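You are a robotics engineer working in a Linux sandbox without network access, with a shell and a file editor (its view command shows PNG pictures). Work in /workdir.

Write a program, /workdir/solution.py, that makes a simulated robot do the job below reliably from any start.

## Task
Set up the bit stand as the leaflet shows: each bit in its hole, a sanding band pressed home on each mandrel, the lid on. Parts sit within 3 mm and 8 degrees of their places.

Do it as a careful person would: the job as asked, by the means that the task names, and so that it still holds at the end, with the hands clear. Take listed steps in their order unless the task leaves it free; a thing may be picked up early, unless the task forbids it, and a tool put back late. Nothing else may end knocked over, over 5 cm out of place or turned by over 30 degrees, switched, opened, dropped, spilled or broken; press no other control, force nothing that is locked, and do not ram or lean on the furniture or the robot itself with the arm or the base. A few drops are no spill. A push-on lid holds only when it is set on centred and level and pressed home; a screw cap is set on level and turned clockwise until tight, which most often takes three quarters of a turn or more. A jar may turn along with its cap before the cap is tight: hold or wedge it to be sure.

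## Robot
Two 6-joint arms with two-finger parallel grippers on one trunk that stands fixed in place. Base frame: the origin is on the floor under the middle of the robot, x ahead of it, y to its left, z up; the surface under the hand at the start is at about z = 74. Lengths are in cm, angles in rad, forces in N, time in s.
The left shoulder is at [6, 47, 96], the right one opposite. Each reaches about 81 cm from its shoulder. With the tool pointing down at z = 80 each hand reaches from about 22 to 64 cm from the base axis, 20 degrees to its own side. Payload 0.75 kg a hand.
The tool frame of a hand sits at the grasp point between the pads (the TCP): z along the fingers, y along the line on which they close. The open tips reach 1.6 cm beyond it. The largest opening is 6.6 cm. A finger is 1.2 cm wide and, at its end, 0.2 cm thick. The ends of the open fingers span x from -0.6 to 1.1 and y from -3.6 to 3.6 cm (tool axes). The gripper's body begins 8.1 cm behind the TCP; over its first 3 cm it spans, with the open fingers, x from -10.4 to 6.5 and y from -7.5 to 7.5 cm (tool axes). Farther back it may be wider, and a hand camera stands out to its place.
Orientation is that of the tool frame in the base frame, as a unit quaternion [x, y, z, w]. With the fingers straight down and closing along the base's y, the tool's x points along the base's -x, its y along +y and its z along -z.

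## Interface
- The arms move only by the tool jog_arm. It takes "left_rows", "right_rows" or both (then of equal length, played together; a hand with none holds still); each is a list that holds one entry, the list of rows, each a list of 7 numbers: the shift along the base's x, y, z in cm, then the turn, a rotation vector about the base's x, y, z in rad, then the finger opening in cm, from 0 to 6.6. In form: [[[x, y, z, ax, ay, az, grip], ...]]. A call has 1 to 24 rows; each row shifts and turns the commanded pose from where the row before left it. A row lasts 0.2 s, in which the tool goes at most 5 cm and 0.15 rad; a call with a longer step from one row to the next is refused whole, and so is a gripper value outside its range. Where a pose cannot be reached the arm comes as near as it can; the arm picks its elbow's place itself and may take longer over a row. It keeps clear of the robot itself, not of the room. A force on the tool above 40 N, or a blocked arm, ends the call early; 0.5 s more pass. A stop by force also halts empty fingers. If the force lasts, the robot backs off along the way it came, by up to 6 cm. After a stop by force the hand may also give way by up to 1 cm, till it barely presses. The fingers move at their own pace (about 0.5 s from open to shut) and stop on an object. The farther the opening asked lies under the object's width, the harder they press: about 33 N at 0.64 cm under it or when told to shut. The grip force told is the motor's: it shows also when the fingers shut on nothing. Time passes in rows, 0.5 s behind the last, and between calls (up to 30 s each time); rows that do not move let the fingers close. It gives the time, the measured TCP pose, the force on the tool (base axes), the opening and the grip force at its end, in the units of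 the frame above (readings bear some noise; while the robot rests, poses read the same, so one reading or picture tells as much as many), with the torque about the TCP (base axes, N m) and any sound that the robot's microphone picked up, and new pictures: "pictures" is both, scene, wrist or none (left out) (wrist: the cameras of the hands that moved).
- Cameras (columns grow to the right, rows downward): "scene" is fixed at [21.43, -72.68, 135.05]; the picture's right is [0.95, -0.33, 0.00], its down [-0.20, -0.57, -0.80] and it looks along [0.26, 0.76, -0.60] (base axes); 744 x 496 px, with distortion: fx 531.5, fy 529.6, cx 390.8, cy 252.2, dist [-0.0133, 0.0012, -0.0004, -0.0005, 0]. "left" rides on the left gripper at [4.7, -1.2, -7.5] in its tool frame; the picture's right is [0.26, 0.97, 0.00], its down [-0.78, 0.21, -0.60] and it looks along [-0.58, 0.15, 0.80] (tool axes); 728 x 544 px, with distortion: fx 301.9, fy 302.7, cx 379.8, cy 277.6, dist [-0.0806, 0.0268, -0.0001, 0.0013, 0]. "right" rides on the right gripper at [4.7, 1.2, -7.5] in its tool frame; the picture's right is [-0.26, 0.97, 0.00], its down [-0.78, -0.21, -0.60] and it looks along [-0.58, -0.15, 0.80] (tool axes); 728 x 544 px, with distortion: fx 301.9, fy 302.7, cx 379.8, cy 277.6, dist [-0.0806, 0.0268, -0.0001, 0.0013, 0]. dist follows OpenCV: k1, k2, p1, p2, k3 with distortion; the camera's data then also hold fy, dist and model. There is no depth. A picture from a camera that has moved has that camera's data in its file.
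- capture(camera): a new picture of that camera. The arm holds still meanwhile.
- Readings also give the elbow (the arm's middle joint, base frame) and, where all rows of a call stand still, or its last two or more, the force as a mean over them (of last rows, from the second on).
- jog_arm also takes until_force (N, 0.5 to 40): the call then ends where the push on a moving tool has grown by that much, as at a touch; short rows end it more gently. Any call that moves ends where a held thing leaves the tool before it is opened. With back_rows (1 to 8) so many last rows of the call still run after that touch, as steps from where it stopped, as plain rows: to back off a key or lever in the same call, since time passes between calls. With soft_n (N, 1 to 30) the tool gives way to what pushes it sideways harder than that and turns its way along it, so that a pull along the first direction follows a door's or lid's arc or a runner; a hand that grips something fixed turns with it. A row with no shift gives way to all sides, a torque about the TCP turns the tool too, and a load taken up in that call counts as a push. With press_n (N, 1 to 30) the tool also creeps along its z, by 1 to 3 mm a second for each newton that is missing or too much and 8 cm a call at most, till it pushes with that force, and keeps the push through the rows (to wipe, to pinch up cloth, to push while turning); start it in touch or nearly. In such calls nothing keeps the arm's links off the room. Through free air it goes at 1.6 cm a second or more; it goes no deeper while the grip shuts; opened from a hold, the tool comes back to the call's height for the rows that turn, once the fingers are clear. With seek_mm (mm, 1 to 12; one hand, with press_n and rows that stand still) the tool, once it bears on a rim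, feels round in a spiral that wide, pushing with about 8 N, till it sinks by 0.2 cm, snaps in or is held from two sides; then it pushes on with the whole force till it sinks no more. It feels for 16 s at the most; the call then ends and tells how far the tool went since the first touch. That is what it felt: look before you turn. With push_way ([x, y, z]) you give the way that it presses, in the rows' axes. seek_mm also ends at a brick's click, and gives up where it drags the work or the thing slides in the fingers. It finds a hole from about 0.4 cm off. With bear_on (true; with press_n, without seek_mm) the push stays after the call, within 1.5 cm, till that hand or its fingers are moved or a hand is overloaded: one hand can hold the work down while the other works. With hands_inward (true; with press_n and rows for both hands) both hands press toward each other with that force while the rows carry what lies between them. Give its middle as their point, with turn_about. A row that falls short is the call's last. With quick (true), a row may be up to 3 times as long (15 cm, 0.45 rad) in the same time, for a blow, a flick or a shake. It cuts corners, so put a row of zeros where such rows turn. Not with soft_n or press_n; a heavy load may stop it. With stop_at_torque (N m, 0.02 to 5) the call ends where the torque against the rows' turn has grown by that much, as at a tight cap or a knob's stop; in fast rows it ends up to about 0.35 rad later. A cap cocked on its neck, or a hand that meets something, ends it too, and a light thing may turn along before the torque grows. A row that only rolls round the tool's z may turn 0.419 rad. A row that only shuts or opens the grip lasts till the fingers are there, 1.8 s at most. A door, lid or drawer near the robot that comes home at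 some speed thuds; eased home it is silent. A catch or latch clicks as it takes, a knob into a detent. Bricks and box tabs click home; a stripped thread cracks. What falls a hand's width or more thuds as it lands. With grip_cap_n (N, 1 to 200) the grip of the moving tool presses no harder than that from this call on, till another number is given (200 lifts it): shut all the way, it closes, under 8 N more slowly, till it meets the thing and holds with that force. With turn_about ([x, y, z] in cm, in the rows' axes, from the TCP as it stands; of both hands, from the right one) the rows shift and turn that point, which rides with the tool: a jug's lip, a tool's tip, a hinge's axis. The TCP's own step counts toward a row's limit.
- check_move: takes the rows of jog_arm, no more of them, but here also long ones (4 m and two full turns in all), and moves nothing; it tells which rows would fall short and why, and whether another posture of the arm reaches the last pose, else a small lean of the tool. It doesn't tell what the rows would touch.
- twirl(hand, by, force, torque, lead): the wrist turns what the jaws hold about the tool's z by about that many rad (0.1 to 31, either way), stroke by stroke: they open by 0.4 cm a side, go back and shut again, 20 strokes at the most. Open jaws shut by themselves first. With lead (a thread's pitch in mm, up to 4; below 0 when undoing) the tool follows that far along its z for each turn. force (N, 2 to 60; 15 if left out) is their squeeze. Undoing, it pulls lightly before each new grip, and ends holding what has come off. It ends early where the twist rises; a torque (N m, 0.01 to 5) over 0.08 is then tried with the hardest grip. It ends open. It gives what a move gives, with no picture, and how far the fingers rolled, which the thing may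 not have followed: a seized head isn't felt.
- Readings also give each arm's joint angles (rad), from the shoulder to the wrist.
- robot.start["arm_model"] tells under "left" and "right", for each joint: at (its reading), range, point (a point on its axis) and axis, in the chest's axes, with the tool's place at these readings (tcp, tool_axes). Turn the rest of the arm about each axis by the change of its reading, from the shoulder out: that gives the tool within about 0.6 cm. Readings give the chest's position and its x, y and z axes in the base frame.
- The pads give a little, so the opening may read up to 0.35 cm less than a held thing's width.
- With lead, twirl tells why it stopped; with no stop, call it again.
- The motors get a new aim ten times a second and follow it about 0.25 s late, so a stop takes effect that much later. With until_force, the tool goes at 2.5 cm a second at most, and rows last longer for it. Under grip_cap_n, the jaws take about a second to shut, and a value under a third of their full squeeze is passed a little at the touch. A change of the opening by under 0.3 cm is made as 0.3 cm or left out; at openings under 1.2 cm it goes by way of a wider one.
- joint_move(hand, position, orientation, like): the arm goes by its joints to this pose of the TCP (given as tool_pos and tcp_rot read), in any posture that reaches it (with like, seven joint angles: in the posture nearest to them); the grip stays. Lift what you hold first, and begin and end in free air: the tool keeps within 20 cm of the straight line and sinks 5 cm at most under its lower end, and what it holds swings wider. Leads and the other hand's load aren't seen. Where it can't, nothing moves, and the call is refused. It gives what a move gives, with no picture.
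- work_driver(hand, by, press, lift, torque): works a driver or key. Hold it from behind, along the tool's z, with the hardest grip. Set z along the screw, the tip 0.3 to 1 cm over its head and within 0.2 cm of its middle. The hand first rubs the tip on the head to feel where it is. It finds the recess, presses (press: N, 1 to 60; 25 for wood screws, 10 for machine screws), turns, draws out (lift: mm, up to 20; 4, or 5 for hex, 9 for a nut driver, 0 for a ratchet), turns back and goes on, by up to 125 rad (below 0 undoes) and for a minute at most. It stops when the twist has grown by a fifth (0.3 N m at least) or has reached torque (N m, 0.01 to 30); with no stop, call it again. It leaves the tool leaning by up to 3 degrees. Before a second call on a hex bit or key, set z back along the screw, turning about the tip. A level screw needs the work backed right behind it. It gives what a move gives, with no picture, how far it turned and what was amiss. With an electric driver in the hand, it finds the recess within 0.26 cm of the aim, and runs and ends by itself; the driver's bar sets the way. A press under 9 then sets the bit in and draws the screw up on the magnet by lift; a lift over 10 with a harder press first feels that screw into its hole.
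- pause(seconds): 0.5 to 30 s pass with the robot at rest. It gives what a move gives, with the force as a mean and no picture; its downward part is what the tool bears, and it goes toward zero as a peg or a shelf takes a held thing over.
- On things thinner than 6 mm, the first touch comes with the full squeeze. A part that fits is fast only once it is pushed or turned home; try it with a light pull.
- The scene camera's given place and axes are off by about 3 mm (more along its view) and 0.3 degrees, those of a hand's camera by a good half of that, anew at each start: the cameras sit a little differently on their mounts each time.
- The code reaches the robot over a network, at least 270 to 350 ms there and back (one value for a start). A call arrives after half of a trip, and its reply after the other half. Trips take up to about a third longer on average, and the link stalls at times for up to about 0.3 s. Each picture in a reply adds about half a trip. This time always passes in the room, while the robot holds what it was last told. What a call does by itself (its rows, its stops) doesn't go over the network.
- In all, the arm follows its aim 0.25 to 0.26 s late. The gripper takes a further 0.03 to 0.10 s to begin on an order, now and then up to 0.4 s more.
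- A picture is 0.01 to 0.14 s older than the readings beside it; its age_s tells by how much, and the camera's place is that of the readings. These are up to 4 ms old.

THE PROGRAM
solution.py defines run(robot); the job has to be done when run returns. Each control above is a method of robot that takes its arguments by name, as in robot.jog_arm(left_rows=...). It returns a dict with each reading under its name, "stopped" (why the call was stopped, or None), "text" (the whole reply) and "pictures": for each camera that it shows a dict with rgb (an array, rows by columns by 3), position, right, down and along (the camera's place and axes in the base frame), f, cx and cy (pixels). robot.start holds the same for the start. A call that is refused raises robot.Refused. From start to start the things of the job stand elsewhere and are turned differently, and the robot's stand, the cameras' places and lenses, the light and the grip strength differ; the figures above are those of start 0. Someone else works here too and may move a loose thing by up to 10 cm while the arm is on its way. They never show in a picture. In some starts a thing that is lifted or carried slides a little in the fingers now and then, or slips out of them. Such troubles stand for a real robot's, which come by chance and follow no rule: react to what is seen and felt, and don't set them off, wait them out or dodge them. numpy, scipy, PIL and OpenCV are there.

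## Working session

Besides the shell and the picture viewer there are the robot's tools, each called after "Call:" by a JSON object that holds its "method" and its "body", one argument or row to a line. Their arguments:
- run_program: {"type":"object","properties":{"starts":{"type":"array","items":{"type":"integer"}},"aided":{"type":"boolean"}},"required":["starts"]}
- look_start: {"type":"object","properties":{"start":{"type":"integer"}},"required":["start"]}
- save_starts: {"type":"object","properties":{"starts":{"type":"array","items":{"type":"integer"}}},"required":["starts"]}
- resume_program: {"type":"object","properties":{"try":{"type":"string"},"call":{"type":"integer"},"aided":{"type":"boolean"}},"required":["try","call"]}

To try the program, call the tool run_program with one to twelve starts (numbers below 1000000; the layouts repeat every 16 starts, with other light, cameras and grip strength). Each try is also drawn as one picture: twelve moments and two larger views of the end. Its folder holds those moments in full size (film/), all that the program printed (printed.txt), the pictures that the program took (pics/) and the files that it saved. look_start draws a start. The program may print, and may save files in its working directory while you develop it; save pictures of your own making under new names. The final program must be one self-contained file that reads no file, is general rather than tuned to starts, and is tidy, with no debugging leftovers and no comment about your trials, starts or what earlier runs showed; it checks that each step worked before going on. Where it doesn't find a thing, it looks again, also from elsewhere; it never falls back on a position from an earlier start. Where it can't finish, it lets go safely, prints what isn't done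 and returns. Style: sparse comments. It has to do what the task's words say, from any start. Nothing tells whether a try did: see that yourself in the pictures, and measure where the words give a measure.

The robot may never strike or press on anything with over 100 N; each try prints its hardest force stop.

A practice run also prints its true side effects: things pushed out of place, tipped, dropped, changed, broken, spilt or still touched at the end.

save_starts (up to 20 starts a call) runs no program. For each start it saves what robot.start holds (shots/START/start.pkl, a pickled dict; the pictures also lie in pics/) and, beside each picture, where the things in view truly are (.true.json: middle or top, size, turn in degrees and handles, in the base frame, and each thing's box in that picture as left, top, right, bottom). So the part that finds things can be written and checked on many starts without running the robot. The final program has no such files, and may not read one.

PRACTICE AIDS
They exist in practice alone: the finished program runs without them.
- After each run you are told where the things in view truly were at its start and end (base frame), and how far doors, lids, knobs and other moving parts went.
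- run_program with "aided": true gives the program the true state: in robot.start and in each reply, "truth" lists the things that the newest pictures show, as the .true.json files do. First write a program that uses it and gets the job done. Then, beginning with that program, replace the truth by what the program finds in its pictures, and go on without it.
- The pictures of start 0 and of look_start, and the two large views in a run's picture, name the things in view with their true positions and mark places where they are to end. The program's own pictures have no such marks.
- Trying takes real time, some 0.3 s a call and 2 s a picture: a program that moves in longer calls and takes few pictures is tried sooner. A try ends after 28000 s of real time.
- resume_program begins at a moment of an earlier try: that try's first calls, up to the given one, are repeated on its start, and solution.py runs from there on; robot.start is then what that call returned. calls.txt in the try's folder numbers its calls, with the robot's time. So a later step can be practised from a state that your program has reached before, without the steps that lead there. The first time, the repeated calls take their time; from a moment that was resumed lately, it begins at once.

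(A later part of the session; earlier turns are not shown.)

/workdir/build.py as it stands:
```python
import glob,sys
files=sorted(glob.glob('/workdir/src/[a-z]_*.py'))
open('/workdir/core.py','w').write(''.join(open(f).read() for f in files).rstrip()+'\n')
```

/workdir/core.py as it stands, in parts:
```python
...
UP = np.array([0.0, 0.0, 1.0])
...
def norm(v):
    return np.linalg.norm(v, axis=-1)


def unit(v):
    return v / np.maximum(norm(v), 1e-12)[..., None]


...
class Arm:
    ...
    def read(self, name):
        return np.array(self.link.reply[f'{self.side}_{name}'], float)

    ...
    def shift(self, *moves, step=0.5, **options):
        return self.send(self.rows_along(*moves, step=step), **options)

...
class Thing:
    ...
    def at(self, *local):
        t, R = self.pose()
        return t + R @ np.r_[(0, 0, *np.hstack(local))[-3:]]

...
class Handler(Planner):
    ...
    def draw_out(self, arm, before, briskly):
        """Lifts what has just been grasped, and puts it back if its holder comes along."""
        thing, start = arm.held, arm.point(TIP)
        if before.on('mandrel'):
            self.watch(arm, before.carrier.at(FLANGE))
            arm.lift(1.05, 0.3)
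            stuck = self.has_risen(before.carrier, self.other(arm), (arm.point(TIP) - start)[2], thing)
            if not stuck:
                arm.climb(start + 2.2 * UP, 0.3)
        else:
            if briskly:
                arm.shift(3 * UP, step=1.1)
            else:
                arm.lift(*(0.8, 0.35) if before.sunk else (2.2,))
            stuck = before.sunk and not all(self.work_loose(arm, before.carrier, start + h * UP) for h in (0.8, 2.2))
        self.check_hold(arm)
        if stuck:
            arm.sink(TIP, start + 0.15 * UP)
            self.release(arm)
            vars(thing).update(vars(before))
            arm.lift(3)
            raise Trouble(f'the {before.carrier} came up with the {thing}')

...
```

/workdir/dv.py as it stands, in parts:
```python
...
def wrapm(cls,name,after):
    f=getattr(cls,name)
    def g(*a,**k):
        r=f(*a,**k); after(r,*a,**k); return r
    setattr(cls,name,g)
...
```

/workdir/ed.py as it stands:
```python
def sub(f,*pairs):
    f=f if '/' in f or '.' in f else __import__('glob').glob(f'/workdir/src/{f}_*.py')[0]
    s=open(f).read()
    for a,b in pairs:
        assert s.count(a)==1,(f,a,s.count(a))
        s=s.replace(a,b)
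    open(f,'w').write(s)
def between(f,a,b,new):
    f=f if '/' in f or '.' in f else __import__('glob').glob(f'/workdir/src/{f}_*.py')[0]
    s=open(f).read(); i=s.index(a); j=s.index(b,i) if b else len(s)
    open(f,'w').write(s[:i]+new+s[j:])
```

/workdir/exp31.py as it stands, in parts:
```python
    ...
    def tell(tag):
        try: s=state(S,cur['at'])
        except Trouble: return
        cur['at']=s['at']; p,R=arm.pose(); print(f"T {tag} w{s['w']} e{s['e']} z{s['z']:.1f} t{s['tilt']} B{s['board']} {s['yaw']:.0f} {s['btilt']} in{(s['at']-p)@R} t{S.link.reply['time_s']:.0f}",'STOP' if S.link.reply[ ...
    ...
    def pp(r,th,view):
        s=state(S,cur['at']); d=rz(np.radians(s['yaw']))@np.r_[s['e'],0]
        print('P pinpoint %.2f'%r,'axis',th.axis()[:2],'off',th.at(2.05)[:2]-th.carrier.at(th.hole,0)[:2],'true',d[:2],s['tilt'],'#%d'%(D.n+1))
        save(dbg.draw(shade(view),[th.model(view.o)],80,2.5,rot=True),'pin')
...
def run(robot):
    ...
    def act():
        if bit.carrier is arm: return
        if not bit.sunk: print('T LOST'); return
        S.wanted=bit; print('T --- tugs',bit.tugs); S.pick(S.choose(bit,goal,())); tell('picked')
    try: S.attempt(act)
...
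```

```bash
cd /workdir; for d in $(ls -d runs/07*); do echo $d; grep -E "^(T|P|Trying|Traceback|  File|[A-Za-z]*Error)" $d/out.txt; done
```

```text
runs/070_start1
T start w2.0 e[-0.26  0.2 ] z1.8 t2 B[53.7 30.  75.2] -95 0 in[-1.98  3.36 21.81] t458 
T --- tugs 1
P pinpoint 0.63 axis [0. 0.] off [0.12 0.16] true [0.22 0.25] 2 #10
P pinpoint 0.75 axis [0. 0.] off [0.18 0.15] true [0.22 0.25] 2 #20
P pinpoint 0.76 axis [0. 0.] off [0.18 0.12] true [0.22 0.25] 2 #30
T climb w2.0 e[-0.26  0.2 ] z1.8 t2 B[53.7 30.  75.2] -95 0 in[0.99 0.37 4.23] t494 
T lift w2.0 e[-0.26  0.2 ] z1.8 t2 B[53.7 30.  75.2] -95 0 in[0.99 0.37 4.23] t494 
P pinpoint 0.68 axis [0. 0.] off [0.19 0.12] true [0.22 0.25] 2 #40
T set_grip w0.64 e[-0.2  0.2] z1.7 t2 B[53.6 30.2 75.3] -98 0 in[-0.12  0.3   2.5 ] t506 
T set_grip w2.0 e[-0.16  0.21] z1.8 t1 B[53.4 30.2 75.2] -101 0 in[-0.27  0.48  2.52] t508 
T climb w2.0 e[-0.16  0.21] z1.8 t1 B[53.4 30.2 75.2] -101 0 in[0.56 0.66 5.39] t516 
T lift w2.0 e[-0.16  0.21] z1.8 t1 B[53.4 30.2 75.2] -101 0 in[0.56 0.66 5.39] t516 
Trying again: the fingers got no good hold of the carbide.
T climb w2.0 e[-0.16  0.21] z1.8 t1 B[53.4 30.2 75.2] -101 0 in[2.2  0.81 9.06] t521 
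T lift w2.0 e[-0.16  0.21] z1.8 t1 B[53.4 30.2 75.2] -101 0 in[2.2  0.81 9.06] t521 
P pinpoint 0.68 axis [0. 0.] off [0.15 0.15] true [0.23 0.12] 1 #50
T --- tugs 2
P pinpoint 0.82 axis [0. 0.] off [0.17 0.13] true [0.23 0.12] 1 #60
P pinpoint 0.79 axis [0. 0.] off [0.19 0.11] true [0.23 0.12] 1 #70
P pinpoint 0.67 axis [0. 0.] off [0.12 0.07] true [0.23 0.12] 1 #80
T set_grip w0.32 e[-0.11  0.11] z1.8 t2 B[53.7 30.6 75.2] -97 0 in[-0.05  0.42  1.43] t569 
T climb w0.32 e[-0.14  0.36] z2.3 t6 B[53.6 31.1 76.1] -83 7 in[0.35 0.51 1.3 ] t570 
Trying again: the carbide has slipped out of the fingers.
T climb w0.0 e[ 0.03 -0.04] z1.8 t2 B[51.9 32.2 75.2] -74 0 in[0.99 2.28 6.76] t582 
T lift w0.0 e[ 0.03 -0.04] z1.8 t2 B[51.9 32.2 75.2] -74 0 in[0.99 2.28 6.76] t582 
T LOST
T RESULT False
runs/071_start0
T start w1.97 e[-0.15 -0.2 ] z1.7 t19 B[48.3 27.6 75.2] -103 0 in[ 2.78  4.16 21.45] t822 
T --- tugs 1
P pinpoint 0.40 axis [-0.17  0.19] off [-0.13  0.19] true [-0.17  0.19] 19 #10
P pinpoint 0.53 axis [-0.19  0.2 ] off [-0.17  0.2 ] true [-0.17  0.19] 19 #20
P pinpoint 0.84 axis [-0.2   0.29] off [-0.16  0.22] true [-0.17  0.19] 19 #30
T set_grip w0.65 e[-0.2  -0.11] z1.8 t16 B[48.  27.9 75.3] -101 1 in[0.47 0.23 1.91] t855 
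T set_grip w2.05 e[-0.16 -0.3 ] z1.7 t19 B[48.1 27.9 75.2] -101 0 in[0.62 0.11 2.05] t857 
T climb w2.05 e[-0.16 -0.3 ] z1.7 t19 B[48.1 27.9 75.2] -101 0 in[2.01 0.09 4.61] t864 
T lift w2.05 e[-0.16 -0.3 ] z1.7 t19 B[48.1 27.9 75.2] -101 0 in[2.01 0.09 4.61] t864 
Trying again: the fingers got no good hold of the carbide.
T climb w2.05 e[-0.16 -0.3 ] z1.7 t19 B[48.1 27.9 75.2] -101 0 in[ 4.08 -0.26  7.97] t869 
T lift w2.05 e[-0.16 -0.3 ] z1.7 t19 B[48.1 27.9 75.2] -101 0 in[ 4.08 -0.26  7.97] t869 
P pinpoint 0.63 axis [-0.18  0.29] off [-0.19  0.22] true [-0.27  0.22] 19 #40
T --- tugs 2
P pinpoint 0.79 axis [-0.19  0.26] off [-0.19  0.24] true [-0.27  0.22] 19 #50
P pinpoint 0.78 axis [-0.19  0.25] off [-0.19  0.25] true [-0.27  0.22] 19 #60
P pinpoint 0.58 axis [-0.21  0.35] off [-0.09  0.08] true [-0.27  0.22] 19 #70
T climb w2.05 e[-0.28 -0.13] z1.7 t19 B[48.4 27.7 75.2] -102 0 in[ 0.22 -0.    3.57] t926 
T lift w2.05 e[-0.28 -0.13] z1.7 t19 B[48.4 27.7 75.2] -102 0 in[ 0.22 -0.    3.57] t926 
P pinpoint 0.79 axis [-0.17  0.28] off [-0.2  0.2] true [-0.07  0.19] 19 #80
T climb w2.05 e[-0.13 -0.2 ] z1.7 t19 B[48.7 27.6 75.2] -104 0 in[-0.53 -0.38  4.09] t942 
T lift w2.05 e[-0.13 -0.2 ] z1.7 t19 B[48.7 27.6 75.2] -104 0 in[-0.53 -0.38  4.09] t942 
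P pinpoint 0.51 axis [-0.18  0.22] off [-0.13  0.11] true [-0.17  0.18] 19 #90
T set_grip w0.43 e[0.1  0.06] z1.9 t6 B[48.6 27.9 75.3] -103 1 in[-0.56 -0.61  1.47] t958 
T climb w0.35 e[0.3 0.1] z2.5 t5 B[48.  28.4 76.4] -103 8 in[-0.63 -0.43  1.31] t959 
T rock w0.0 e[ 0.07 -0.03] z1.8 t3 B[45.5 28.4 75.2] -104 0 in[-0.73 -1.02  4.43] t966 STOP
T climb w0.0 e[ 0.07 -0.03] z1.8 t3 B[45.5 28.4 75.2] -104 0 in[-0.73 -1.02  4.43] t966 STOP
Trying again: the carbide has slipped out of the fingers.
T climb w0.0 e[ 0.07 -0.03] z1.8 t3 B[45.5 28.4 75.2] -104 0 in[ 0.2  -1.09  8.37] t975 
T lift w0.0 e[ 0.07 -0.03] z1.8 t3 B[45.5 28.4 75.2] -104 0 in[ 0.2  -1.09  8.37] t975 
P pinpoint 0.85 axis [0. 0.] off [-0.14  0.23] true [-0.05 -0.06] 3 #101
T --- tugs 3
P pinpoint 0.58 axis [0. 0.] off [-0.03  0.07] true [-0.05 -0.06] 3 #111
P pinpoint 0.65 axis [0. 0.] off [-0.01 -0.03] true [-0.05 -0.06] 3 #121
P pinpoint 0.81 axis [0. 0.] off [ 0.02 -0.07] true [-0.05 -0.06] 3 #131
T set_grip w0.59 e[ 0.07 -0.03] z1.8 t2 B[45.3 28.8 75.2] -104 0 in[-0.73  3.55  2.6 ] t1026 
T set_grip w0.0 e[-0.03 -0.12] z1.8 t2 B[45.  29.9 75.2] -106 0 in[0.42 3.63 2.05] t1028 STOP
T set_grip w0.0 e[-0.03 -0.12] z1.8 t3 B[45.  29.9 75.2] -106 0 in[0.48 3.59 2.08] t1030 
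T set_grip w2.0 e[-0.03 -0.12] z1.8 t3 B[45.  29.9 75.2] -106 0 in[0.52 3.59 2.07] t1031 
T climb w2.0 e[-0.03 -0.12] z1.8 t3 B[45.  29.9 75.2] -106 0 in[1.66 3.53 4.82] t1038 
T lift w2.0 e[-0.03 -0.12] z1.8 t3 B[45.  29.9 75.2] -106 0 in[1.66 3.53 4.82] t1038 
Trying again: the fingers got no good hold of the carbide.
T climb w2.0 e[-0.03 -0.12] z1.8 t3 B[45.  29.9 75.2] -106 0 in[3.5  3.11 8.37] t1043 
T lift w2.0 e[-0.03 -0.12] z1.8 t3 B[45.  29.9 75.2] -106 0 in[3.5  3.11 8.37] t1043 
P pinpoint 0.66 axis [0. 0.] off [-0.04  0.12] true [-0.11  0.06] 3 #141
T --- tugs 4
P pinpoint 0.79 axis [0. 0.] off [0.01 0.09] true [-0.11  0.06] 3 #151
P pinpoint 0.78 axis [0. 0.] off [-0.01  0.06] true [-0.11  0.06] 3 #161
P pinpoint 0.88 axis [0.12 0.12] off [0.01 0.03] true [-0.11  0.06] 3 #171
T climb w2.0 e[-0.03 -0.12] z1.8 t3 B[45.  29.9 75.2] -106 0 in[-0.85 -2.85  5.62] t1094 
T lift w2.0 e[-0.03 -0.12] z1.8 t3 B[45.  29.9 75.2] -106 0 in[-0.85 -2.85  5.62] t1094 
P pinpoint 0.80 axis [0. 0.] off [-0.02  0.06] true [-0.11  0.06] 3 #181
T set_grip w0.57 e[-0.03 -0.12] z1.8 t3 B[45.  29.9 75.2] -106 0 in[-1.65 -2.7   3.61] t1109 
T set_grip w0.57 e[-0.03 -0.12] z1.8 t3 B[45.  29.9 75.2] -106 0 in[-1.66 -2.69  3.6 ] t1111 
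T set_grip w0.51 e[-0.03 -0.12] z1.8 t3 B[45.  29.9 75.2] -106 0 in[-1.74 -2.66  3.6 ] t1112 
T climb w0.51 e[ 0.07 -0.1 ] z1.8 t3 B[45.1 29.9 75.2] -106 0 in[-1.22 -2.75  4.1 ] t1115 
T lift w0.51 e[ 0.07 -0.1 ] z1.8 t3 B[45.1 29.9 75.2] -106 0 in[-1.22 -2.75  4.1 ] t1115 
T climb w0.51 e[ 0.07 -0.1 ] z1.8 t3 B[45.1 29.9 75.2] -106 0 in[-1.22 -2.75  4.1 ] t1115 
T climb w0.51 e[ 0.07 -0.1 ] z1.8 t3 B[45.1 29.9 75.2] -106 0 in[-0.54 -2.57  5.54] t1120 
T picked w0.51 e[ 0.07 -0.1 ] z1.8 t3 B[45.1 29.9 75.2] -106 0 in[-0.51 -2.63  5.63] t1121 
T RESULT True
T inspect 0.8651520290070569
```

```bash
cd /workdir && python - <<'EOF'
from ed import sub, between
sub('i',
("""            holes = [hole for hole in holes if norm(holder.at(hole, 0) - bit.at(0)) < 2.5
                     and not any(t.sunk and t.carrier is holder and t.hole == hole for t in self.things)]
""","""            holes = [hole for hole in holes if norm(holder.at(hole, 0) - bit.at(0)) < (8 if bit.tugs and hole == bit.hole else 2.5)
                     and not any(t.sunk and t.carrier is holder and t.hole == hole for t in self.things)]
"""))
EOF
python build.py; sed -i 's/        cur\[.at.\]=s\[.at.\]; p,R=arm.pose(); print(f"T {tag}/        cur["at"]=s["at"]; p,R=arm.pose(); tag in ("lift","climb") and s["z"]<1.95 or print(f"T {tag}/' exp31.py; grep -n "T {tag}" exp31.py | cut -c1-160
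```

```text
8:        cur["at"]=s["at"]; p,R=arm.pose(); tag in ("lift","climb") and s["z"]<1.95 or print(f"T {tag} w{s['w']} e{s['e']} z{s['z']:.1f} t{s['tilt']} B{s['boar
```

Call:
{"method": "resume_program", "body": {
  "try": "068_start5",
  "call": 505,
  "aided": true
}}

```text
start 5: the program ran to its end; ended at 1351 s after 318 calls; force stops 1, the hardest at 40 N; side effects: none; picture: runs/072_start5/film.png
truly, at the start (base frame, cm): bit stand base middle [48.2, 2.4, 75.3], turned -34.0 degrees; ceramic flame bit middle [52.9, 24.8, 77.1], turned -81.0 degrees; carbide barrel bit middle [47.7, 31.3, 77.0], turned -81.0 degrees; silicone polisher bit middle [49.5, 20.7, 77.2], turned -81.0 degrees; nylon brush bit middle [52.2, 28.4, 77.1], turned -81.0 degrees; band mandrel middle [48.3, 27.7, 77.0], turned -81.0 degrees; band mandrel middle [48.9, 24.2, 77.0], turned -81.0 degrees; band mandrel middle [51.7, 31.9, 77.0], turned -81.0 degrees; band mandrel middle [53.5, 21.3, 77.0], turned -81.0 degrees; bit stand lid middle [52.7, -32.0, 77.7], turned -97.0 degrees; brown sanding band middle [35.3, -10.2, 74.4], turned 22.0 degrees; yellow sanding band middle [52.7, -19.7, 75.2], turned 103.0 degrees; pink sanding band middle [42.8, -21.1, 75.2], turned -142.0 degrees; blue sanding band middle [48.8, -11.1, 74.4], turned 46.0 degrees; bit board middle [50.6, 26.3, 75.2], turned -81.0 degrees; band board middle [48.8, -27.6, 74.6], turned -85.0 degrees
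truly, at the end (base frame, cm): bit stand base middle [48.2, 2.4, 75.3], turned -34.0 degrees; ceramic flame bit middle [47.3, 25.2, 77.1], turned -78.0 degrees; silicone polisher bit middle [41.9, 25.0, 77.2], turned -136.0 degrees; band mandrel middle [46.5, 30.6, 77.0], turned 176.0 degrees; band mandrel middle [44.2, 27.7, 77.0], turned -123.0 degrees; band mandrel middle [52.0, 30.8, 77.0], turned -123.0 degrees; band mandrel middle [45.0, 22.5, 77.0], turned -90.0 degrees; bit stand lid middle [52.7, -32.0, 77.7], turned -97.0 degrees; brown sanding band middle [35.3, -10.2, 74.4], turned 22.0 degrees; yellow sanding band middle [52.7, -19.7, 75.2], turned 103.0 degrees; pink sanding band middle [42.8, -21.1, 75.2], turned -142.0 degrees; blue sanding band middle [48.8, -11.1, 74.4], turned 46.0 degrees; bit board middle [47.0, 27.9, 75.2], turned -130.0 degrees; band board middle [48.8, -27.6, 74.6], turned -85.0 degrees; bit stand leaflet middle [74.4, 1.3, 87.3], turned -79.0 degrees
```

Call:
{"method": "resume_program", "body": {
  "try": "068_start6",
  "call": 445,
  "aided": true
}}

```text
start 6: the program ran to its end; ended at 1460 s after 460 calls; force stops 0; side effects: none; picture: runs/073_start6/film.png
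truly, at the start (base frame, cm): bit stand base middle [48.1, 2.4, 75.3], turned 8.0 degrees; ceramic flame bit middle [51.7, 25.7, 77.1], turned -81.0 degrees; carbide barrel bit middle [46.6, 32.2, 77.0], turned -81.0 degrees; silicone polisher bit middle [48.2, 21.5, 77.2], turned -81.0 degrees; nylon brush bit middle [51.0, 29.3, 77.1], turned -81.0 degrees; band mandrel middle [47.1, 28.6, 77.0], turned -81.0 degrees; band mandrel middle [47.7, 25.0, 77.0], turned -81.0 degrees; band mandrel middle [50.5, 32.8, 77.0], turned -81.0 degrees; band mandrel middle [52.2, 22.1, 77.0], turned -81.0 degrees; bit stand lid middle [53.3, -26.4, 77.7], turned -88.0 degrees; brown sanding band middle [43.1, -39.6, 74.4], turned 111.0 degrees; yellow sanding band middle [46.9, -17.7, 75.2], turned -7.0 degrees; pink sanding band middle [43.2, -16.0, 74.6], turned -2.0 degrees; blue sanding band middle [51.4, -11.8, 74.4], turned 26.0 degrees; band board middle [50.3, -26.5, 74.6], turned -88.0 degrees; bit board middle [49.4, 27.1, 75.2], turned -81.0 degrees
truly, at the end (base frame, cm): bit stand base middle [48.1, 2.4, 75.3], turned 8.0 degrees; ceramic flame bit middle [46.7, 28.0, 77.1], turned 111.0 degrees; carbide barrel bit middle [39.7, 32.2, 77.0], turned -82.0 degrees; silicone polisher bit middle [44.9, 22.9, 77.1], turned -130.0 degrees; nylon brush bit middle [45.1, 31.1, 77.1], turned -174.0 degrees; band mandrel middle [41.6, 29.2, 77.0], turned -68.0 degrees; band mandrel middle [43.2, 26.1, 77.0], turned -69.0 degrees; band mandrel middle [43.4, 34.3, 77.0], turned 52.0 degrees; band mandrel middle [48.5, 24.8, 77.0], turned 165.0 degrees; bit stand lid middle [53.3, -26.4, 77.7], turned -88.0 degrees; brown sanding band middle [43.1, -39.6, 74.4],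 turned 111.0 degrees; yellow sanding band middle [46.9, -17.7, 75.2], turned -7.0 degrees; pink sanding band middle [43.2, -16.0, 74.6], turned -2.0 degrees; blue sanding band middle [51.4, -11.8, 74.4], turned 26.0 degrees; bit board middle [44.2, 28.6, 75.2], turned -62.0 degrees; band board middle [50.3, -26.5, 74.6], turned -88.0 degrees
```

Call:
{"method": "resume_program", "body": {
  "try": "068_start11",
  "call": 873,
  "aided": true
}}

```text
start 11: the program ran to its end; ended at 1884 s after 447 calls; force stops 0; side effects: fb mandrel3 is still touched; picture: runs/074_start11/film.png
truly, at the start (base frame, cm): bit stand base middle [46.8, 11.3, 75.3], turned -92.0 degrees; ceramic flame bit middle [53.0, 29.8, 77.1], turned -81.0 degrees; carbide barrel bit middle [47.9, 36.3, 77.0], turned -81.0 degrees; silicone polisher bit middle [49.6, 25.6, 77.2], turned -81.0 degrees; nylon brush bit middle [52.4, 33.4, 77.1], turned -81.0 degrees; band mandrel middle [48.5, 32.7, 77.0], turned -81.0 degrees; band mandrel middle [49.1, 29.2, 77.0], turned -81.0 degrees; band mandrel middle [51.9, 36.9, 77.0], turned -81.0 degrees; band mandrel middle [53.6, 26.2, 77.0], turned -81.0 degrees; bit stand lid middle [53.2, -27.9, 77.7], turned 77.0 degrees; brown sanding band middle [50.3, -6.4, 74.4], turned -155.0 degrees; yellow sanding band middle [55.5, 13.3, 74.4], turned 96.0 degrees; pink sanding band middle [46.9, -6.3, 74.4], turned -55.0 degrees; blue sanding band middle [45.5, -12.9, 74.4], turned -23.0 degrees; bit board middle [50.8, 31.2, 75.2], turned -81.0 degrees; band board middle [48.7, -26.3, 74.6], turned -89.0 degrees
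truly, at the end (base frame, cm): bit stand base middle [46.8, 11.3, 75.3], turned -92.0 degrees; ceramic flame bit middle [59.5, 26.6, 77.1], turned -108.0 degrees; carbide barrel bit middle [58.9, 34.8, 77.0], turned -122.0 degrees; silicone polisher bit middle [54.3, 25.0, 77.1], turned -108.0 degrees; nylon brush bit middle [61.0, 29.8, 77.1], turned -108.0 degrees; band mandrel middle [57.4, 31.5, 77.0], turned -94.0 degrees; band mandrel middle [55.9, 28.3, 77.0], turned -119.0 degrees; band mandrel middle [62.6, 33.0, 77.0], turned -59.0 degrees; band mandrel middle [48.9, 13.0, 81.3], turned -96.0 degrees; bit stand lid middle [53.2, -27.9, 77.7], turned 77.0 degrees; brown sanding band middle [50.3, -6.4, 74.4], turned -155.0 degrees; yellow sanding band middle [55.5, 13.3, 74.4], turned 96.0 degrees; pink sanding band middle [46.9, -6.3, 74.4], turned -55.0 degrees; blue sanding band middle [45.5, -12.9, 74.4], turned -23.0 degrees; bit board middle [58.4, 29.1, 75.2], turned -115.0 degrees; bit stand leaflet middle [74.2, 9.5, 87.3], turned -97.0 degrees
```

```bash
cd /workdir; for d in $(ls -d runs/07[2-9]*); do echo $d; grep -E "^(T|Trying|Traceback|  File|[A-Za-z]*Error)" $d/out.txt; done
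```

```text
runs/072_start5
T start w2.0 e[-0.2  0.2] z1.7 t19 B[49.9 25.9 75.2] -76 0 in[ 5.36 -0.32 15.31] t848 
T --- tugs 1
T set_grip w0.6 e[ 0.06 -0.03] z1.8 t7 B[49.6 26.5 75.3] -78 1 in[ 0.8  -0.25  1.94] t882 
T set_grip w0.61 e[ 0.16 -0.09] z1.8 t7 B[49.  26.5 75.2] -82 0 in[ 0.94 -0.26  1.78] t883 
T set_grip w0.56 e[-0.01 -0.14] z1.8 t6 B[48.7 26.3 75.3] -85 1 in[ 1.   -0.17  1.6 ] t885 
T climb w0.29 e[ 0.25 -0.03] z2.3 t5 B[46.6 25.9 76. ] -99 5 in[ 1.38 -0.13  0.83] t889 
T lift w0.29 e[ 0.25 -0.03] z2.3 t5 B[46.6 25.9 76. ] -99 5 in[ 1.38 -0.13  0.83] t889 
T climb w0.29 e[ 0.25 -0.03] z2.3 t5 B[46.6 25.9 76. ] -99 5 in[ 1.38 -0.13  0.83] t889 
T rock w0.0 e[-0.24  0.2 ] z1.7 t18 B[45.3 25.6 75.2] -96 0 in[3.77 0.75 2.14] t896 STOP
Trying again: the carbide has slipped out of the fingers.
T --- tugs 2
T set_grip w0.0 e[-0.24  0.19] z1.7 t17 B[45.9 25.4 75.2] -103 0 in[-1.14  0.1   1.8 ] t960 STOP
T set_grip w2.0 e[-0.26  0.28] z1.7 t19 B[45.9 25.4 75.2] -103 0 in[-1.22  0.13  1.82] t962 
Trying again: the fingers got no good hold of the carbide.
T --- tugs 3
T set_grip w0.0 e[-0.21  0.18] z1.7 t18 B[46.5 25.4 75.2] -108 0 in[-0.42 -0.08  2.38] t1018 STOP
T set_grip w0.0 e[-0.21  0.18] z1.7 t19 B[46.5 25.4 75.2] -108 0 in[-0.41 -0.07  2.38] t1020 
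T set_grip w0.0 e[-0.21  0.18] z1.7 t19 B[46.5 25.4 75.2] -108 0 in[-0.4  -0.08  2.38] t1021 
T set_grip w2.0 e[-0.21  0.18] z1.7 t19 B[46.5 25.4 75.2] -108 0 in[-0.39 -0.08  2.39] t1023 
Trying again: the fingers got no good hold of the carbide.
T --- tugs 4
T set_grip w0.0 e[-0.13  0.19] z1.7 t19 B[47.  25.3 75.2] -113 0 in[-0.23 -0.17  2.66] t1078 STOP
T set_grip w0.0 e[-0.13  0.19] z1.7 t19 B[47.  25.3 75.2] -113 0 in[-0.25 -0.17  2.66] t1079 
T set_grip w0.0 e[-0.13  0.19] z1.7 t19 B[47.  25.3 75.2] -113 0 in[-0.23 -0.17  2.67] t1081 
T set_grip w2.0 e[-0.13  0.19] z1.7 t20 B[47.  25.3 75.2] -113 0 in[-0.21 -0.17  2.68] t1083 
Trying again: the fingers got no good hold of the carbide.
T --- tugs 5
T set_grip w0.0 e[-0.14  0.07] z1.7 t17 B[47.5 25.3 75.2] -118 0 in[-0.6   0.14  1.75] t1142 STOP
T set_grip w2.0 e[-0.19  0.16] z1.7 t20 B[47.5 25.3 75.2] -118 0 in[-0.72  0.18  1.77] t1144 
Trying again: the fingers got no good hold of the carbide.
T --- tugs 6
T set_grip w0.0 e[-0.14  0.07] z1.7 t16 B[47.9 25.  75.2] -123 0 in[-0.36 -0.14  2.44] t1203 STOP
T set_grip w0.0 e[-0.2   0.15] z1.7 t18 B[48.  25.1 75.2] -123 0 in[-0.51  0.09  2.47] t1204 
T set_grip w0.0 e[-0.2   0.15] z1.7 t20 B[48.  25.1 75.2] -123 0 in[-0.5   0.09  2.46] t1206 
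T set_grip w2.0 e[-0.11  0.21] z1.7 t20 B[48.  25.1 75.2] -123 0 in[-0.49 -0.01  2.46] t1208 
Trying again: the fingers got no good hold of the carbide.
T --- tugs 7
T set_grip w0.68 e[-0.05  0.02] z1.8 t13 B[48.  25.4 75.3] -125 1 in[ 0.49 -0.19  2.07] t1269 
T set_grip w0.66 e[ 0.01 -0.03] z1.8 t10 B[47.8 25.6 75.3] -131 1 in[ 0.12 -0.11  2.02] t1270 
T set_grip w0.0 e[-0.12  0.02] z1.7 t14 B[48.  25.3 75.2] -135 0 in[-0.45  0.    2.35] t1272 STOP
T set_grip w2.0 e[-0.26  0.16] z1.7 t19 B[48.  25.3 75.2] -135 0 in[-0.63  0.1   2.38] t1273 
Trying again: the fingers got no good hold of the carbide.
T --- tugs 8
T set_grip w0.36 e[0.17 0.02] z1.9 t6 B[48.2 25.8 75.4] -135 1 in[ 0.31 -0.27  1.14] t1330 
T climb w0.35 e[ 0.26 -0.07] z2.4 t5 B[47.6 26.3 76.2] -132 6 in[ 0.72 -0.18  1.05] t1332 
T rock w0.0 e[ 0.17 -0.17] z1.8 t5 B[47.  27.9 75.2] -130 0 in[3.39 0.66 2.86] t1335 STOP
Trying again: the carbide has slipped out of the fingers.
T GAVE UP the carbide has slipped out of the fingers
T RESULT True
Traceback (most recent call last):
  File "solution.py", line 7, in run
  File "/workdir/exp31.py", line 29, in run
  File "/workdir/core.py", line 1874, in inspect
  File "/workdir/core.py", line 1866, in both_views
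  File "/workdir/core.py", line 1797, in check_hold
runs/073_start6
T start w2.04 e[ 0.21 -0.28] z1.8 t1 B[52.1 26.6 75.2] -73 0 in[ 2.34  1.36 17.04] t784 
T --- tugs 1
T set_grip w0.58 e[ 0.06 -0.29] z1.8 t0 B[51.5 26.8 75.2] -71 0 in[ 1.41 -0.11  1.74] t841 
T set_grip w0.0 e[ 0.1  -0.36] z1.8 t1 B[50.9 26.8 75.2] -69 0 in[ 2.32 -0.07  1.45] t842 STOP
T set_grip w0.0 e[ 0.1  -0.36] z1.8 t1 B[50.9 26.8 75.2] -69 0 in[ 2.3  -0.05  1.46] t843 
T set_grip w2.01 e[ 0.1  -0.36] z1.8 t1 B[50.9 26.8 75.2] -69 0 in[ 2.42 -0.06  1.42] t845 
Trying again: the fingers got no good hold of the carbide.
T --- tugs 2
T set_grip w0.34 e[ 0.1  -0.36] z1.8 t1 B[50.9 26.8 75.2] -69 0 in[ 0.68 -0.05  1.35] t939 
T climb w0.34 e[ 0.34 -0.2 ] z2.5 t7 B[50.1 27.5 76.3] -67 7 in[ 0.86 -0.07  1.27] t940 
T rock w0.0 e[ 0.1  -0.41] z1.8 t1 B[48.9 28.3 75.2] -59 0 in[3.35 0.45 2.9 ] t943 STOP
Trying again: the carbide has slipped out of the fingers.
T --- tugs 3
T set_grip w0.65 e[ 0.11 -0.33] z1.9 t0 B[48.7 28.2 75.2] -61 0 in[ 0.5  -0.01  2.24] t1005 
T set_grip w0.61 e[ 0.15 -0.33] z1.9 t1 B[48.4 28.  75.2] -64 0 in[0.47 0.02 2.18] t1006 
T set_grip w0.61 e[ 0.13 -0.25] z1.9 t1 B[48.1 27.9 75.2] -66 0 in[0.54 0.07 2.08] t1008 
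T rock w0.0 e[ 0.21 -0.28] z1.8 t2 B[48.1 26.6 75.2] -73 0 in[ 0.09 -0.04  3.42] t1016 STOP
Trying again: the carbide has slipped out of the fingers.
T --- tugs 4
T set_grip w0.61 e[ 0.13 -0.38] z1.9 t2 B[47.7 26.4 75.2] -77 0 in[0.58 0.04 2.14] t1084 
T set_grip w0.61 e[ 0.17 -0.31] z1.9 t1 B[47.2 26.1 75.2] -81 0 in[0.45 0.02 2.19] t1085 
T set_grip w0.65 e[ 0.12 -0.34] z1.8 t1 B[46.7 25.7 75.3] -86 0 in[0.4  0.06 2.13] t1087 
T climb w0.58 e[ 0.24 -0.39] z2.0 t2 B[46.6 25.1 75.5] -91 2 in[0.27 0.03 2.92] t1091 
T lift w0.58 e[ 0.24 -0.39] z2.0 t2 B[46.6 25.1 75.5] -91 2 in[0.27 0.03 2.92] t1091 
T climb w0.58 e[ 0.24 -0.39] z2.0 t2 B[46.6 25.1 75.5] -91 2 in[0.27 0.03 2.92] t1091 
Trying again: the carbide has slipped out of the fingers.
T --- tugs 5
Trying again: the fingers do not get round the carbide.
T --- tugs 5
T set_grip w0.34 e[ 0.22 -0.34] z1.8 t2 B[46.4 25.  75.2] -86 0 in[ 0.75 -0.08  1.3 ] t1302 
T climb w0.31 e[ 0.27 -0.04] z2.4 t10 B[45.7 25.6 76.3] -80 9 in[ 1.05 -0.15  1.09] t1304 
T rock w0.0 e[ 0.14 -0.29] z1.8 t0 B[45.1 26.6 75.2] -72 0 in[3.24 0.31 2.94] t1307 STOP
Trying again: the carbide has slipped out of the fingers.
T --- tugs 6
T set_grip w0.65 e[ 0.1  -0.36] z1.9 t0 B[45.2 27.1 75.2] -69 0 in[ 0.69 -0.02  2.02] t1382 
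T set_grip w0.65 e[ 0.16 -0.3 ] z1.9 t0 B[45.2 27.7 75.2] -68 0 in[1.14 0.07 1.8 ] t1384 
T set_grip w0.0 e[-0.  -0.3] z1.8 t2 B[45.2 28.5 75.2] -66 0 in[2.13 0.06 1.58] t1386 STOP
T set_grip w2.01 e[-0.  -0.3] z1.8 t2 B[45.2 28.5 75.2] -66 0 in[2.2  0.03 1.55] t1387 
Trying again: the fingers got no good hold of the carbide.
T --- tugs 7
T set_grip w0.24 e[ 0.11 -0.24] z1.8 t0 B[44.3 28.6 75.2] -63 0 in[ 1.88 -0.04  1.79] t1450 
T set_grip w0.0 e[ 0.11 -0.28] z1.8 t0 B[44.2 28.6 75.2] -62 0 in[ 2.16 -0.09  1.72] t1450 STOP
T set_grip w0.0 e[ 0.11 -0.28] z1.8 t0 B[44.2 28.6 75.2] -62 0 in[ 2.15 -0.09  1.73] t1452 
T set_grip w2.01 e[ 0.11 -0.28] z1.8 t0 B[44.2 28.6 75.2] -62 0 in[ 2.14 -0.09  1.72] t1453 
Trying again: the fingers got no good hold of the carbide.
T GAVE UP the fingers got no good hold of the carbide
T RESULT False
runs/074_start11
T start w1.96 e[ 0.24 -0.19] z1.7 t19 B[53.9 29.8 75.2] -86 0 in[-1.63  5.88 19.23] t1272 
T --- tugs 1
Trying again: the fingers do not get round the mandrel.
T --- tugs 1
T set_grip w0.0 e[ 0.08 -0.03] z1.7 t13 B[54.7 29.3 75.2] -81 0 in[ 0.03 -0.54  2.86] t1458 
T set_grip w0.0 e[ 0.06 -0.13] z1.7 t15 B[54.8 29.3 75.2] -81 0 in[-0.   -0.55  2.85] t1459 STOP
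T set_grip w0.0 e[ 0.16 -0.15] z1.7 t17 B[54.9 29.3 75.2] -81 0 in[-0.05 -0.62  2.88] t1460 
T set_grip w1.99 e[ 0.14 -0.25] z1.7 t19 B[54.9 29.2 75.2] -81 0 in[-0.02 -0.81  2.84] t1462 
Trying again: the fingers got no good hold of the mandrel.
T --- tugs 2
T set_grip w0.7 e[-0.15  0.16] z1.8 t5 B[54.9 29.1 75.2] -84 0 in[ 0.89 -0.67  1.28] t1572 
T climb w0.7 e[-0.24  0.09] z2.1 t3 B[54.9 29.5 75.7] -91 3 in[ 0.97 -0.7   1.28] t1574 
T rock w0.7 e[-0.32 -0.01] z2.3 t5 B[56.3 29.2 76.1] -103 6 in[ 1.24 -0.72  1.92] t1580 
T climb w0.7 e[-0.32 -0.01] z2.3 t5 B[56.3 29.2 76.1] -103 6 in[ 1.24 -0.72  1.92] t1580 
T rock w0.53 e[-0.15  0.14] z1.8 t3 B[56.7 29.6 75.3] -103 0 in[ 1.08 -0.76  3.17] t1587 
T rock w0.0 e[-0.25  0.22] z1.8 t2 B[56.4 29.7 75.2] -102 0 in[ 1.52 -0.95  3.69] t1590 STOP
Trying again: the mandrel has slipped out of the fingers.
T --- tugs 3
T set_grip w0.59 e[-0.27  0.21] z1.8 t1 B[56.7 29.9 75.2] -103 0 in[ 0.77 -0.71  2.36] t1652 
T set_grip w0.56 e[-0.2   0.22] z1.8 t0 B[57.1 29.8 75.2] -105 0 in[ 0.42 -0.69  2.36] t1653 
T set_grip w0.56 e[-0.26  0.3 ] z1.8 t0 B[57.3 29.7 75.2] -108 0 in[ 0.43 -0.7   2.34] t1655 
T rock w0.48 e[-0.27  0.28] z2.1 t3 B[58.  29.6 75.7] -117 3 in[ 1.43 -0.92  3.16] t1665 
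T climb w0.48 e[-0.27  0.28] z2.1 t3 B[58.  29.6 75.7] -117 3 in[ 1.43 -0.92  3.16] t1665 
Trying again: the mandrel has slipped out of the fingers.
T --- tugs 4
T set_grip w0.59 e[-0.21  0.19] z1.8 t2 B[58.6 29.5 75.2] -119 0 in[ 0.72 -0.85  2.59] t1723 
T set_grip w0.56 e[-0.24  0.28] z1.7 t3 B[59.  29.5 75.3] -121 0 in[ 0.41 -0.79  2.63] t1724 
T set_grip w0.56 e[-0.2   0.19] z1.8 t2 B[58.8 29.4 75.2] -120 0 in[ 0.54 -0.84  2.59] t1726 
Trying again: the mandrel has slipped out of the fingers.
T --- tugs 5
T set_grip w0.7 e[-0.28  0.28] z1.8 t3 B[57.6 29.5 75.2] -116 0 in[-0.15 -0.76  1.49] t1796 
Trying again: the mandrel has slipped out of the fingers.
T --- tugs 6
T set_grip w0.5 e[-0.15  0.23] z1.8 t3 B[57.7 29.4 75.2] -114 0 in[ 0.83 -0.84  2.38] t1854 
T set_grip w0.5 e[0.03 0.09] z1.8 t4 B[58.3 29.1 75.2] -116 0 in[ 0.41 -0.8   2.43] t1856 
T set_grip w0.48 e[0.03 0.09] z1.8 t4 B[58.3 29.1 75.2] -116 0 in[ 0.41 -0.8   2.43] t1857 
T climb w0.48 e[-0.06  0.05] z2.8 t3 B[58.5 29.  75.2] -115 0 in[ 0.45 -0.79  2.36] t1862 
T lift w0.48 e[-0.06  0.05] z2.8 t3 B[58.5 29.  75.2] -115 0 in[ 0.45 -0.79  2.36] t1862 
T climb w0.48 e[-0.06  0.05] z2.8 t3 B[58.5 29.  75.2] -115 0 in[ 0.45 -0.79  2.36] t1862 
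T rock w0.48 e[-0.14  0.67] z4.3 t2 B[58.4 29.1 75.2] -115 0 in[ 0.51 -0.85  2.35] t1868 
T climb w0.48 e[-0.14  0.67] z4.3 t2 B[58.4 29.1 75.2] -115 0 in[ 0.51 -0.85  2.35] t1868 
T climb w0.48 e[-0.14  0.67] z4.3 t2 B[58.4 29.1 75.2] -115 0 in[ 0.47 -0.85  2.34] t1870 
T picked w0.48 e[-0.14  0.67] z4.2 t2 B[58.4 29.1 75.2] -115 0 in[ 0.49 -0.84  2.41] t1871 
T RESULT True
T inspect 0.8143881759298751
T end w0.48 e[0.   0.05] z1.9 t0 B[58.4 29.1 75.2] -115 0 in[-5.49 12.04 12.77] t1883 
```

```bash
cd /workdir && python - <<'EOF'
from ed import sub, between
sub('h',
("""                arm.shift(3 * UP, step=1.1)
""","""                inward = unit((before.carrier.at(before.hole, 0) - before.at(0)) * [1, 1, 0] + 1e-6)
                arm.shift(2 * inward, 3 * UP, step=1.1)
"""))
s=open('exp31.py').read()
s=s.replace("    def pp(","    wrapm(Arm,'shift',lambda r,a,*m,**k:len(m)==2 and tell('drag'))\n    def pp(")
s=s.replace("        S.wanted=bit;","        if bit.tugs>cfg.get('max',99): print('T ENOUGH'); return\n        S.wanted=bit;")
s=s.replace("    if bit.carrier is arm:\n        S.carry","    if bit.carrier is arm and 0:\n        S.carry")
open('exp31.py','w').write(s)
EOF
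python build.py; echo '{"tugs":2,"max":2}' > cfg.json
```

```text
(no output)
```

Call:
{"method": "resume_program", "body": {
  "try": "068_start6",
  "call": 445,
  "aided": true
}}

```text
start 6: the program ran to its end; ended at 870 s after 58 calls; force stops 0; side effects: none; picture: runs/075_start6/film.png
truly, at the start (base frame, cm): bit stand base middle [48.1, 2.4, 75.3], turned 8.0 degrees; ceramic flame bit middle [51.7, 25.7, 77.1], turned -81.0 degrees; carbide barrel bit middle [46.6, 32.2, 77.0], turned -81.0 degrees; silicone polisher bit middle [48.2, 21.5, 77.2], turned -81.0 degrees; nylon brush bit middle [51.0, 29.3, 77.1], turned -81.0 degrees; band mandrel middle [47.1, 28.6, 77.0], turned -81.0 degrees; band mandrel middle [47.7, 25.0, 77.0], turned -81.0 degrees; band mandrel middle [50.5, 32.8, 77.0], turned -81.0 degrees; band mandrel middle [52.2, 22.1, 77.0], turned -81.0 degrees; bit stand lid middle [53.3, -26.4, 77.7], turned -88.0 degrees; brown sanding band middle [43.1, -39.6, 74.4], turned 111.0 degrees; yellow sanding band middle [46.9, -17.7, 75.2], turned -7.0 degrees; pink sanding band middle [43.2, -16.0, 74.6], turned -2.0 degrees; blue sanding band middle [51.4, -11.8, 74.4], turned 26.0 degrees; band board middle [50.3, -26.5, 74.6], turned -88.0 degrees; bit board middle [49.4, 27.1, 75.2], turned -81.0 degrees
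truly, at the end (base frame, cm): bit stand base middle [48.1, 2.4, 75.3], turned 8.0 degrees; ceramic flame bit middle [52.9, 27.4, 77.1], turned -43.0 degrees; carbide barrel bit middle [46.5, 32.8, 77.0], turned -51.0 degrees; silicone polisher bit middle [50.3, 22.8, 77.1], turned -78.0 degrees; nylon brush bit middle [51.7, 30.9, 77.1], turned -48.0 degrees; band mandrel middle [48.0, 29.6, 77.0], turned -62.0 degrees; band mandrel middle [49.2, 26.2, 77.0], turned -83.0 degrees; band mandrel middle [50.6, 34.3, 77.0], turned -56.0 degrees; band mandrel middle [54.1, 24.1, 77.0], turned -33.0 degrees; bit stand lid middle [53.3, -26.4, 77.7], turned -88.0 degrees; brown sanding band middle [43.1, -39.6, 74.4], turned 111.0 degrees; yellow sanding band middle [46.9, -17.7, 75.2], turned -7.0 degrees; pink sanding band middle [43.2, -16.0, 74.6], turned -2.0 degrees; blue sanding band middle [51.4, -11.8, 74.4], turned 26.0 degrees; bit board middle [50.4, 28.6, 75.2], turned -71.0 degrees; band board middle [50.3, -26.5, 74.6], turned -88.0 degrees
```

Call:
{"method": "resume_program", "body": {
  "try": "068_start5",
  "call": 505,
  "aided": true
}}

```text
start 5: the program ran to its end; ended at 887 s after 27 calls; force stops 0; side effects: fb barrel is still touched; picture: runs/076_start5/film.png
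truly, at the start (base frame, cm): bit stand base middle [48.2, 2.4, 75.3], turned -34.0 degrees; ceramic flame bit middle [52.9, 24.8, 77.1], turned -81.0 degrees; carbide barrel bit middle [47.7, 31.3, 77.0], turned -81.0 degrees; silicone polisher bit middle [49.5, 20.7, 77.2], turned -81.0 degrees; nylon brush bit middle [52.2, 28.4, 77.1], turned -81.0 degrees; band mandrel middle [48.3, 27.7, 77.0], turned -81.0 degrees; band mandrel middle [48.9, 24.2, 77.0], turned -81.0 degrees; band mandrel middle [51.7, 31.9, 77.0], turned -81.0 degrees; band mandrel middle [53.5, 21.3, 77.0], turned -81.0 degrees; bit stand lid middle [52.7, -32.0, 77.7], turned -97.0 degrees; brown sanding band middle [35.3, -10.2, 74.4], turned 22.0 degrees; yellow sanding band middle [52.7, -19.7, 75.2], turned 103.0 degrees; pink sanding band middle [42.8, -21.1, 75.2], turned -142.0 degrees; blue sanding band middle [48.8, -11.1, 74.4], turned 46.0 degrees; bit board middle [50.6, 26.3, 75.2], turned -81.0 degrees; band board middle [48.8, -27.6, 74.6], turned -85.0 degrees
truly, at the end (base frame, cm): bit stand base middle [48.2, 2.4, 75.3], turned -34.0 degrees; ceramic flame bit middle [52.2, 25.5, 77.1], turned -94.0 degrees; carbide barrel bit middle [47.5, 32.3, 79.7], turned -75.0 degrees; silicone polisher bit middle [48.5, 21.5, 77.2], turned -91.0 degrees; nylon brush bit middle [51.6, 29.0, 77.1], turned -76.0 degrees; band mandrel middle [47.7, 28.6, 77.0], turned -85.0 degrees; band mandrel middle [48.1, 25.1, 77.0], turned -85.0 degrees; band mandrel middle [51.3, 32.7, 77.0], turned -90.0 degrees; band mandrel middle [52.4, 21.9, 77.0], turned -76.0 degrees; bit stand lid middle [52.7, -32.0, 77.7], turned -97.0 degrees; brown sanding band middle [35.3, -10.2, 74.4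], turned 22.0 degrees; yellow sanding band middle [52.7, -19.7, 75.2], turned 103.0 degrees; pink sanding band middle [42.8, -21.1, 75.2], turned -142.0 degrees; blue sanding band middle [48.8, -11.1, 74.4], turned 46.0 degrees; bit board middle [49.9, 27.0, 75.2], turned -84.0 degrees; band board middle [48.8, -27.6, 74.6], turned -85.0 degrees
```

Call:
{"method": "resume_program", "body": {
  "try": "068_start11",
  "call": 873,
  "aided": true
}}

```text
start 11: the program ran to its end; ended at 1411 s after 102 calls; force stops 0; side effects: none; picture: runs/077_start11/film.png
truly, at the start (base frame, cm): bit stand base middle [46.8, 11.3, 75.3], turned -92.0 degrees; ceramic flame bit middle [53.0, 29.8, 77.1], turned -81.0 degrees; carbide barrel bit middle [47.9, 36.3, 77.0], turned -81.0 degrees; silicone polisher bit middle [49.6, 25.6, 77.2], turned -81.0 degrees; nylon brush bit middle [52.4, 33.4, 77.1], turned -81.0 degrees; band mandrel middle [48.5, 32.7, 77.0], turned -81.0 degrees; band mandrel middle [49.1, 29.2, 77.0], turned -81.0 degrees; band mandrel middle [51.9, 36.9, 77.0], turned -81.0 degrees; band mandrel middle [53.6, 26.2, 77.0], turned -81.0 degrees; bit stand lid middle [53.2, -27.9, 77.7], turned 77.0 degrees; brown sanding band middle [50.3, -6.4, 74.4], turned -155.0 degrees; yellow sanding band middle [55.5, 13.3, 74.4], turned 96.0 degrees; pink sanding band middle [46.9, -6.3, 74.4], turned -55.0 degrees; blue sanding band middle [45.5, -12.9, 74.4], turned -23.0 degrees; bit board middle [50.8, 31.2, 75.2], turned -81.0 degrees; band board middle [48.7, -26.3, 74.6], turned -89.0 degrees
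truly, at the end (base frame, cm): bit stand base middle [46.8, 11.3, 75.3], turned -92.0 degrees; ceramic flame bit middle [54.2, 25.6, 78.1], turned -139.0 degrees; carbide barrel bit middle [57.4, 33.2, 77.4], turned -91.0 degrees; silicone polisher bit middle [48.8, 26.8, 78.1], turned -107.0 degrees; nylon brush bit middle [56.9, 27.9, 78.0], turned -133.0 degrees; band mandrel middle [54.5, 31.1, 77.6], turned -91.0 degrees; band mandrel middle [51.6, 28.9, 77.8], turned -121.0 degrees; band mandrel middle [59.8, 29.9, 77.6], turned -48.0 degrees; band mandrel middle [51.3, 23.5, 78.3], turned -139.0 degrees; bit stand lid middle [53.2, -27.9, 77.7], turned 77.0 degrees; brown sanding band middle [50.3, -6.4, 74.4], turned -155.0 degrees; yellow sanding band middle [55.5, 13.3, 74.4], turned 96.0 degrees; pink sanding band middle [46.9, -6.3, 74.4], turned -55.0 degrees; blue sanding band middle [45.5, -12.9, 74.4], turned -23.0 degrees; bit board middle [54.3, 28.1, 76.0], turned -144.0 degrees; band board middle [48.7, -26.3, 74.6], turned -89.0 degrees
```

```bash
cd /workdir; for d in $(ls -d runs/07[5-9]*); do echo $d; grep -E "^(T|Trying|Traceback|  File|[A-Za-z]*Error)" $d/out.txt; done
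```

```text
runs/075_start6
T start w2.04 e[ 0.21 -0.28] z1.8 t1 B[52.1 26.6 75.2] -73 0 in[ 2.34  1.36 17.04] t784 
T --- tugs 2
T set_grip w0.31 e[ 0.14 -0.29] z1.9 t1 B[51.9 26.6 75.2] -72 0 in[ 0.88 -0.13  1.06] t838 
T drag w0.27 e[0.3  0.11] z2.1 t8 B[51.  28.4 76.1] -76 6 in[ 1.17 -3.61  1.34] t840 
T climb w0.27 e[0.3  0.11] z2.1 t8 B[51.  28.4 76.1] -76 6 in[ 1.17 -3.61  1.34] t840 
Trying again: the carbide has slipped out of the fingers.
T ENOUGH
T RESULT False
runs/076_start5
T start w2.0 e[-0.2  0.2] z1.7 t19 B[49.9 25.9 75.2] -76 0 in[ 5.36 -0.32 15.31] t848 
T --- tugs 2
T set_grip w0.45 e[-0.06  0.11] z1.8 t11 B[49.7 26.1 75.4] -79 1 in[ 0.43 -0.2   1.34] t880 
T drag w0.34 e[-0.32  0.19] z3.8 t4 B[49.9 27.  75.2] -84 0 in[ 0.33 -0.16  1.19] t882 
T climb w0.34 e[-0.32  0.19] z3.8 t4 B[49.9 27.  75.2] -84 0 in[ 0.33 -0.16  1.19] t882 
T climb w0.33 e[-0.13  0.07] z4.4 t4 B[49.9 27.  75.2] -84 0 in[ 0.4  -0.14  1.23] t885 
T picked w0.33 e[-0.12  0.17] z4.5 t4 B[49.9 27.  75.2] -84 0 in[ 0.3  -0.15  1.18] t886 
T RESULT True
runs/077_start11
T start w1.96 e[ 0.24 -0.19] z1.7 t19 B[53.9 29.8 75.2] -86 0 in[-1.63  5.88 19.23] t1272 
T --- tugs 2
T set_grip w0.67 e[ 0.11 -0.09] z1.7 t15 B[53.7 29.8 75.3] -87 0 in[ 0.91 -0.35  1.38] t1363 
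T drag w0.56 e[-0.19 -0.26] z2.2 t16 B[52.8 29.6 76.3] -98 9 in[ 0.5  -0.39  1.1 ] t1364 
T climb w0.56 e[-0.19 -0.26] z2.2 t16 B[52.8 29.6 76.3] -98 9 in[ 0.5  -0.39  1.1 ] t1364 
T rock w0.56 e[-0.42 -0.18] z2.7 t12 B[53.8 29.2 76.9] -109 12 in[ 0.78 -0.56  1.02] t1371 
T climb w0.56 e[-0.42 -0.18] z2.7 t12 B[53.8 29.2 76.9] -109 12 in[ 0.78 -0.56  1.02] t1371 
T rock w0.53 e[-0.59  0.12] z2.8 t10 B[55.  28.5 76.9] -135 11 in[ 1.51 -0.54  0.9 ] t1377 
T climb w0.53 e[-0.59  0.12] z2.8 t10 B[55.  28.5 76.9] -135 11 in[ 1.51 -0.54  0.9 ] t1377 
T rock w0.0 e[-0.27 -0.04] z2.3 t6 B[54.3 28.1 76. ] -144 6 in[ 3.23 -1.14  1.46] t1381 STOP
T climb w0.0 e[-0.27 -0.04] z2.3 t6 B[54.3 28.1 76. ] -144 6 in[ 3.23 -1.14  1.46] t1381 STOP
Trying again: the mandrel has slipped out of the fingers.
T climb w0.0 e[-0.27 -0.04] z2.3 t6 B[54.3 28.1 76. ] -144 6 in[ 3.98 -1.04  5.4 ] t1391 
T lift w0.0 e[-0.27 -0.04] z2.3 t6 B[54.3 28.1 76. ] -144 6 in[ 3.98 -1.04  5.4 ] t1391 
T ENOUGH
T RESULT False
```

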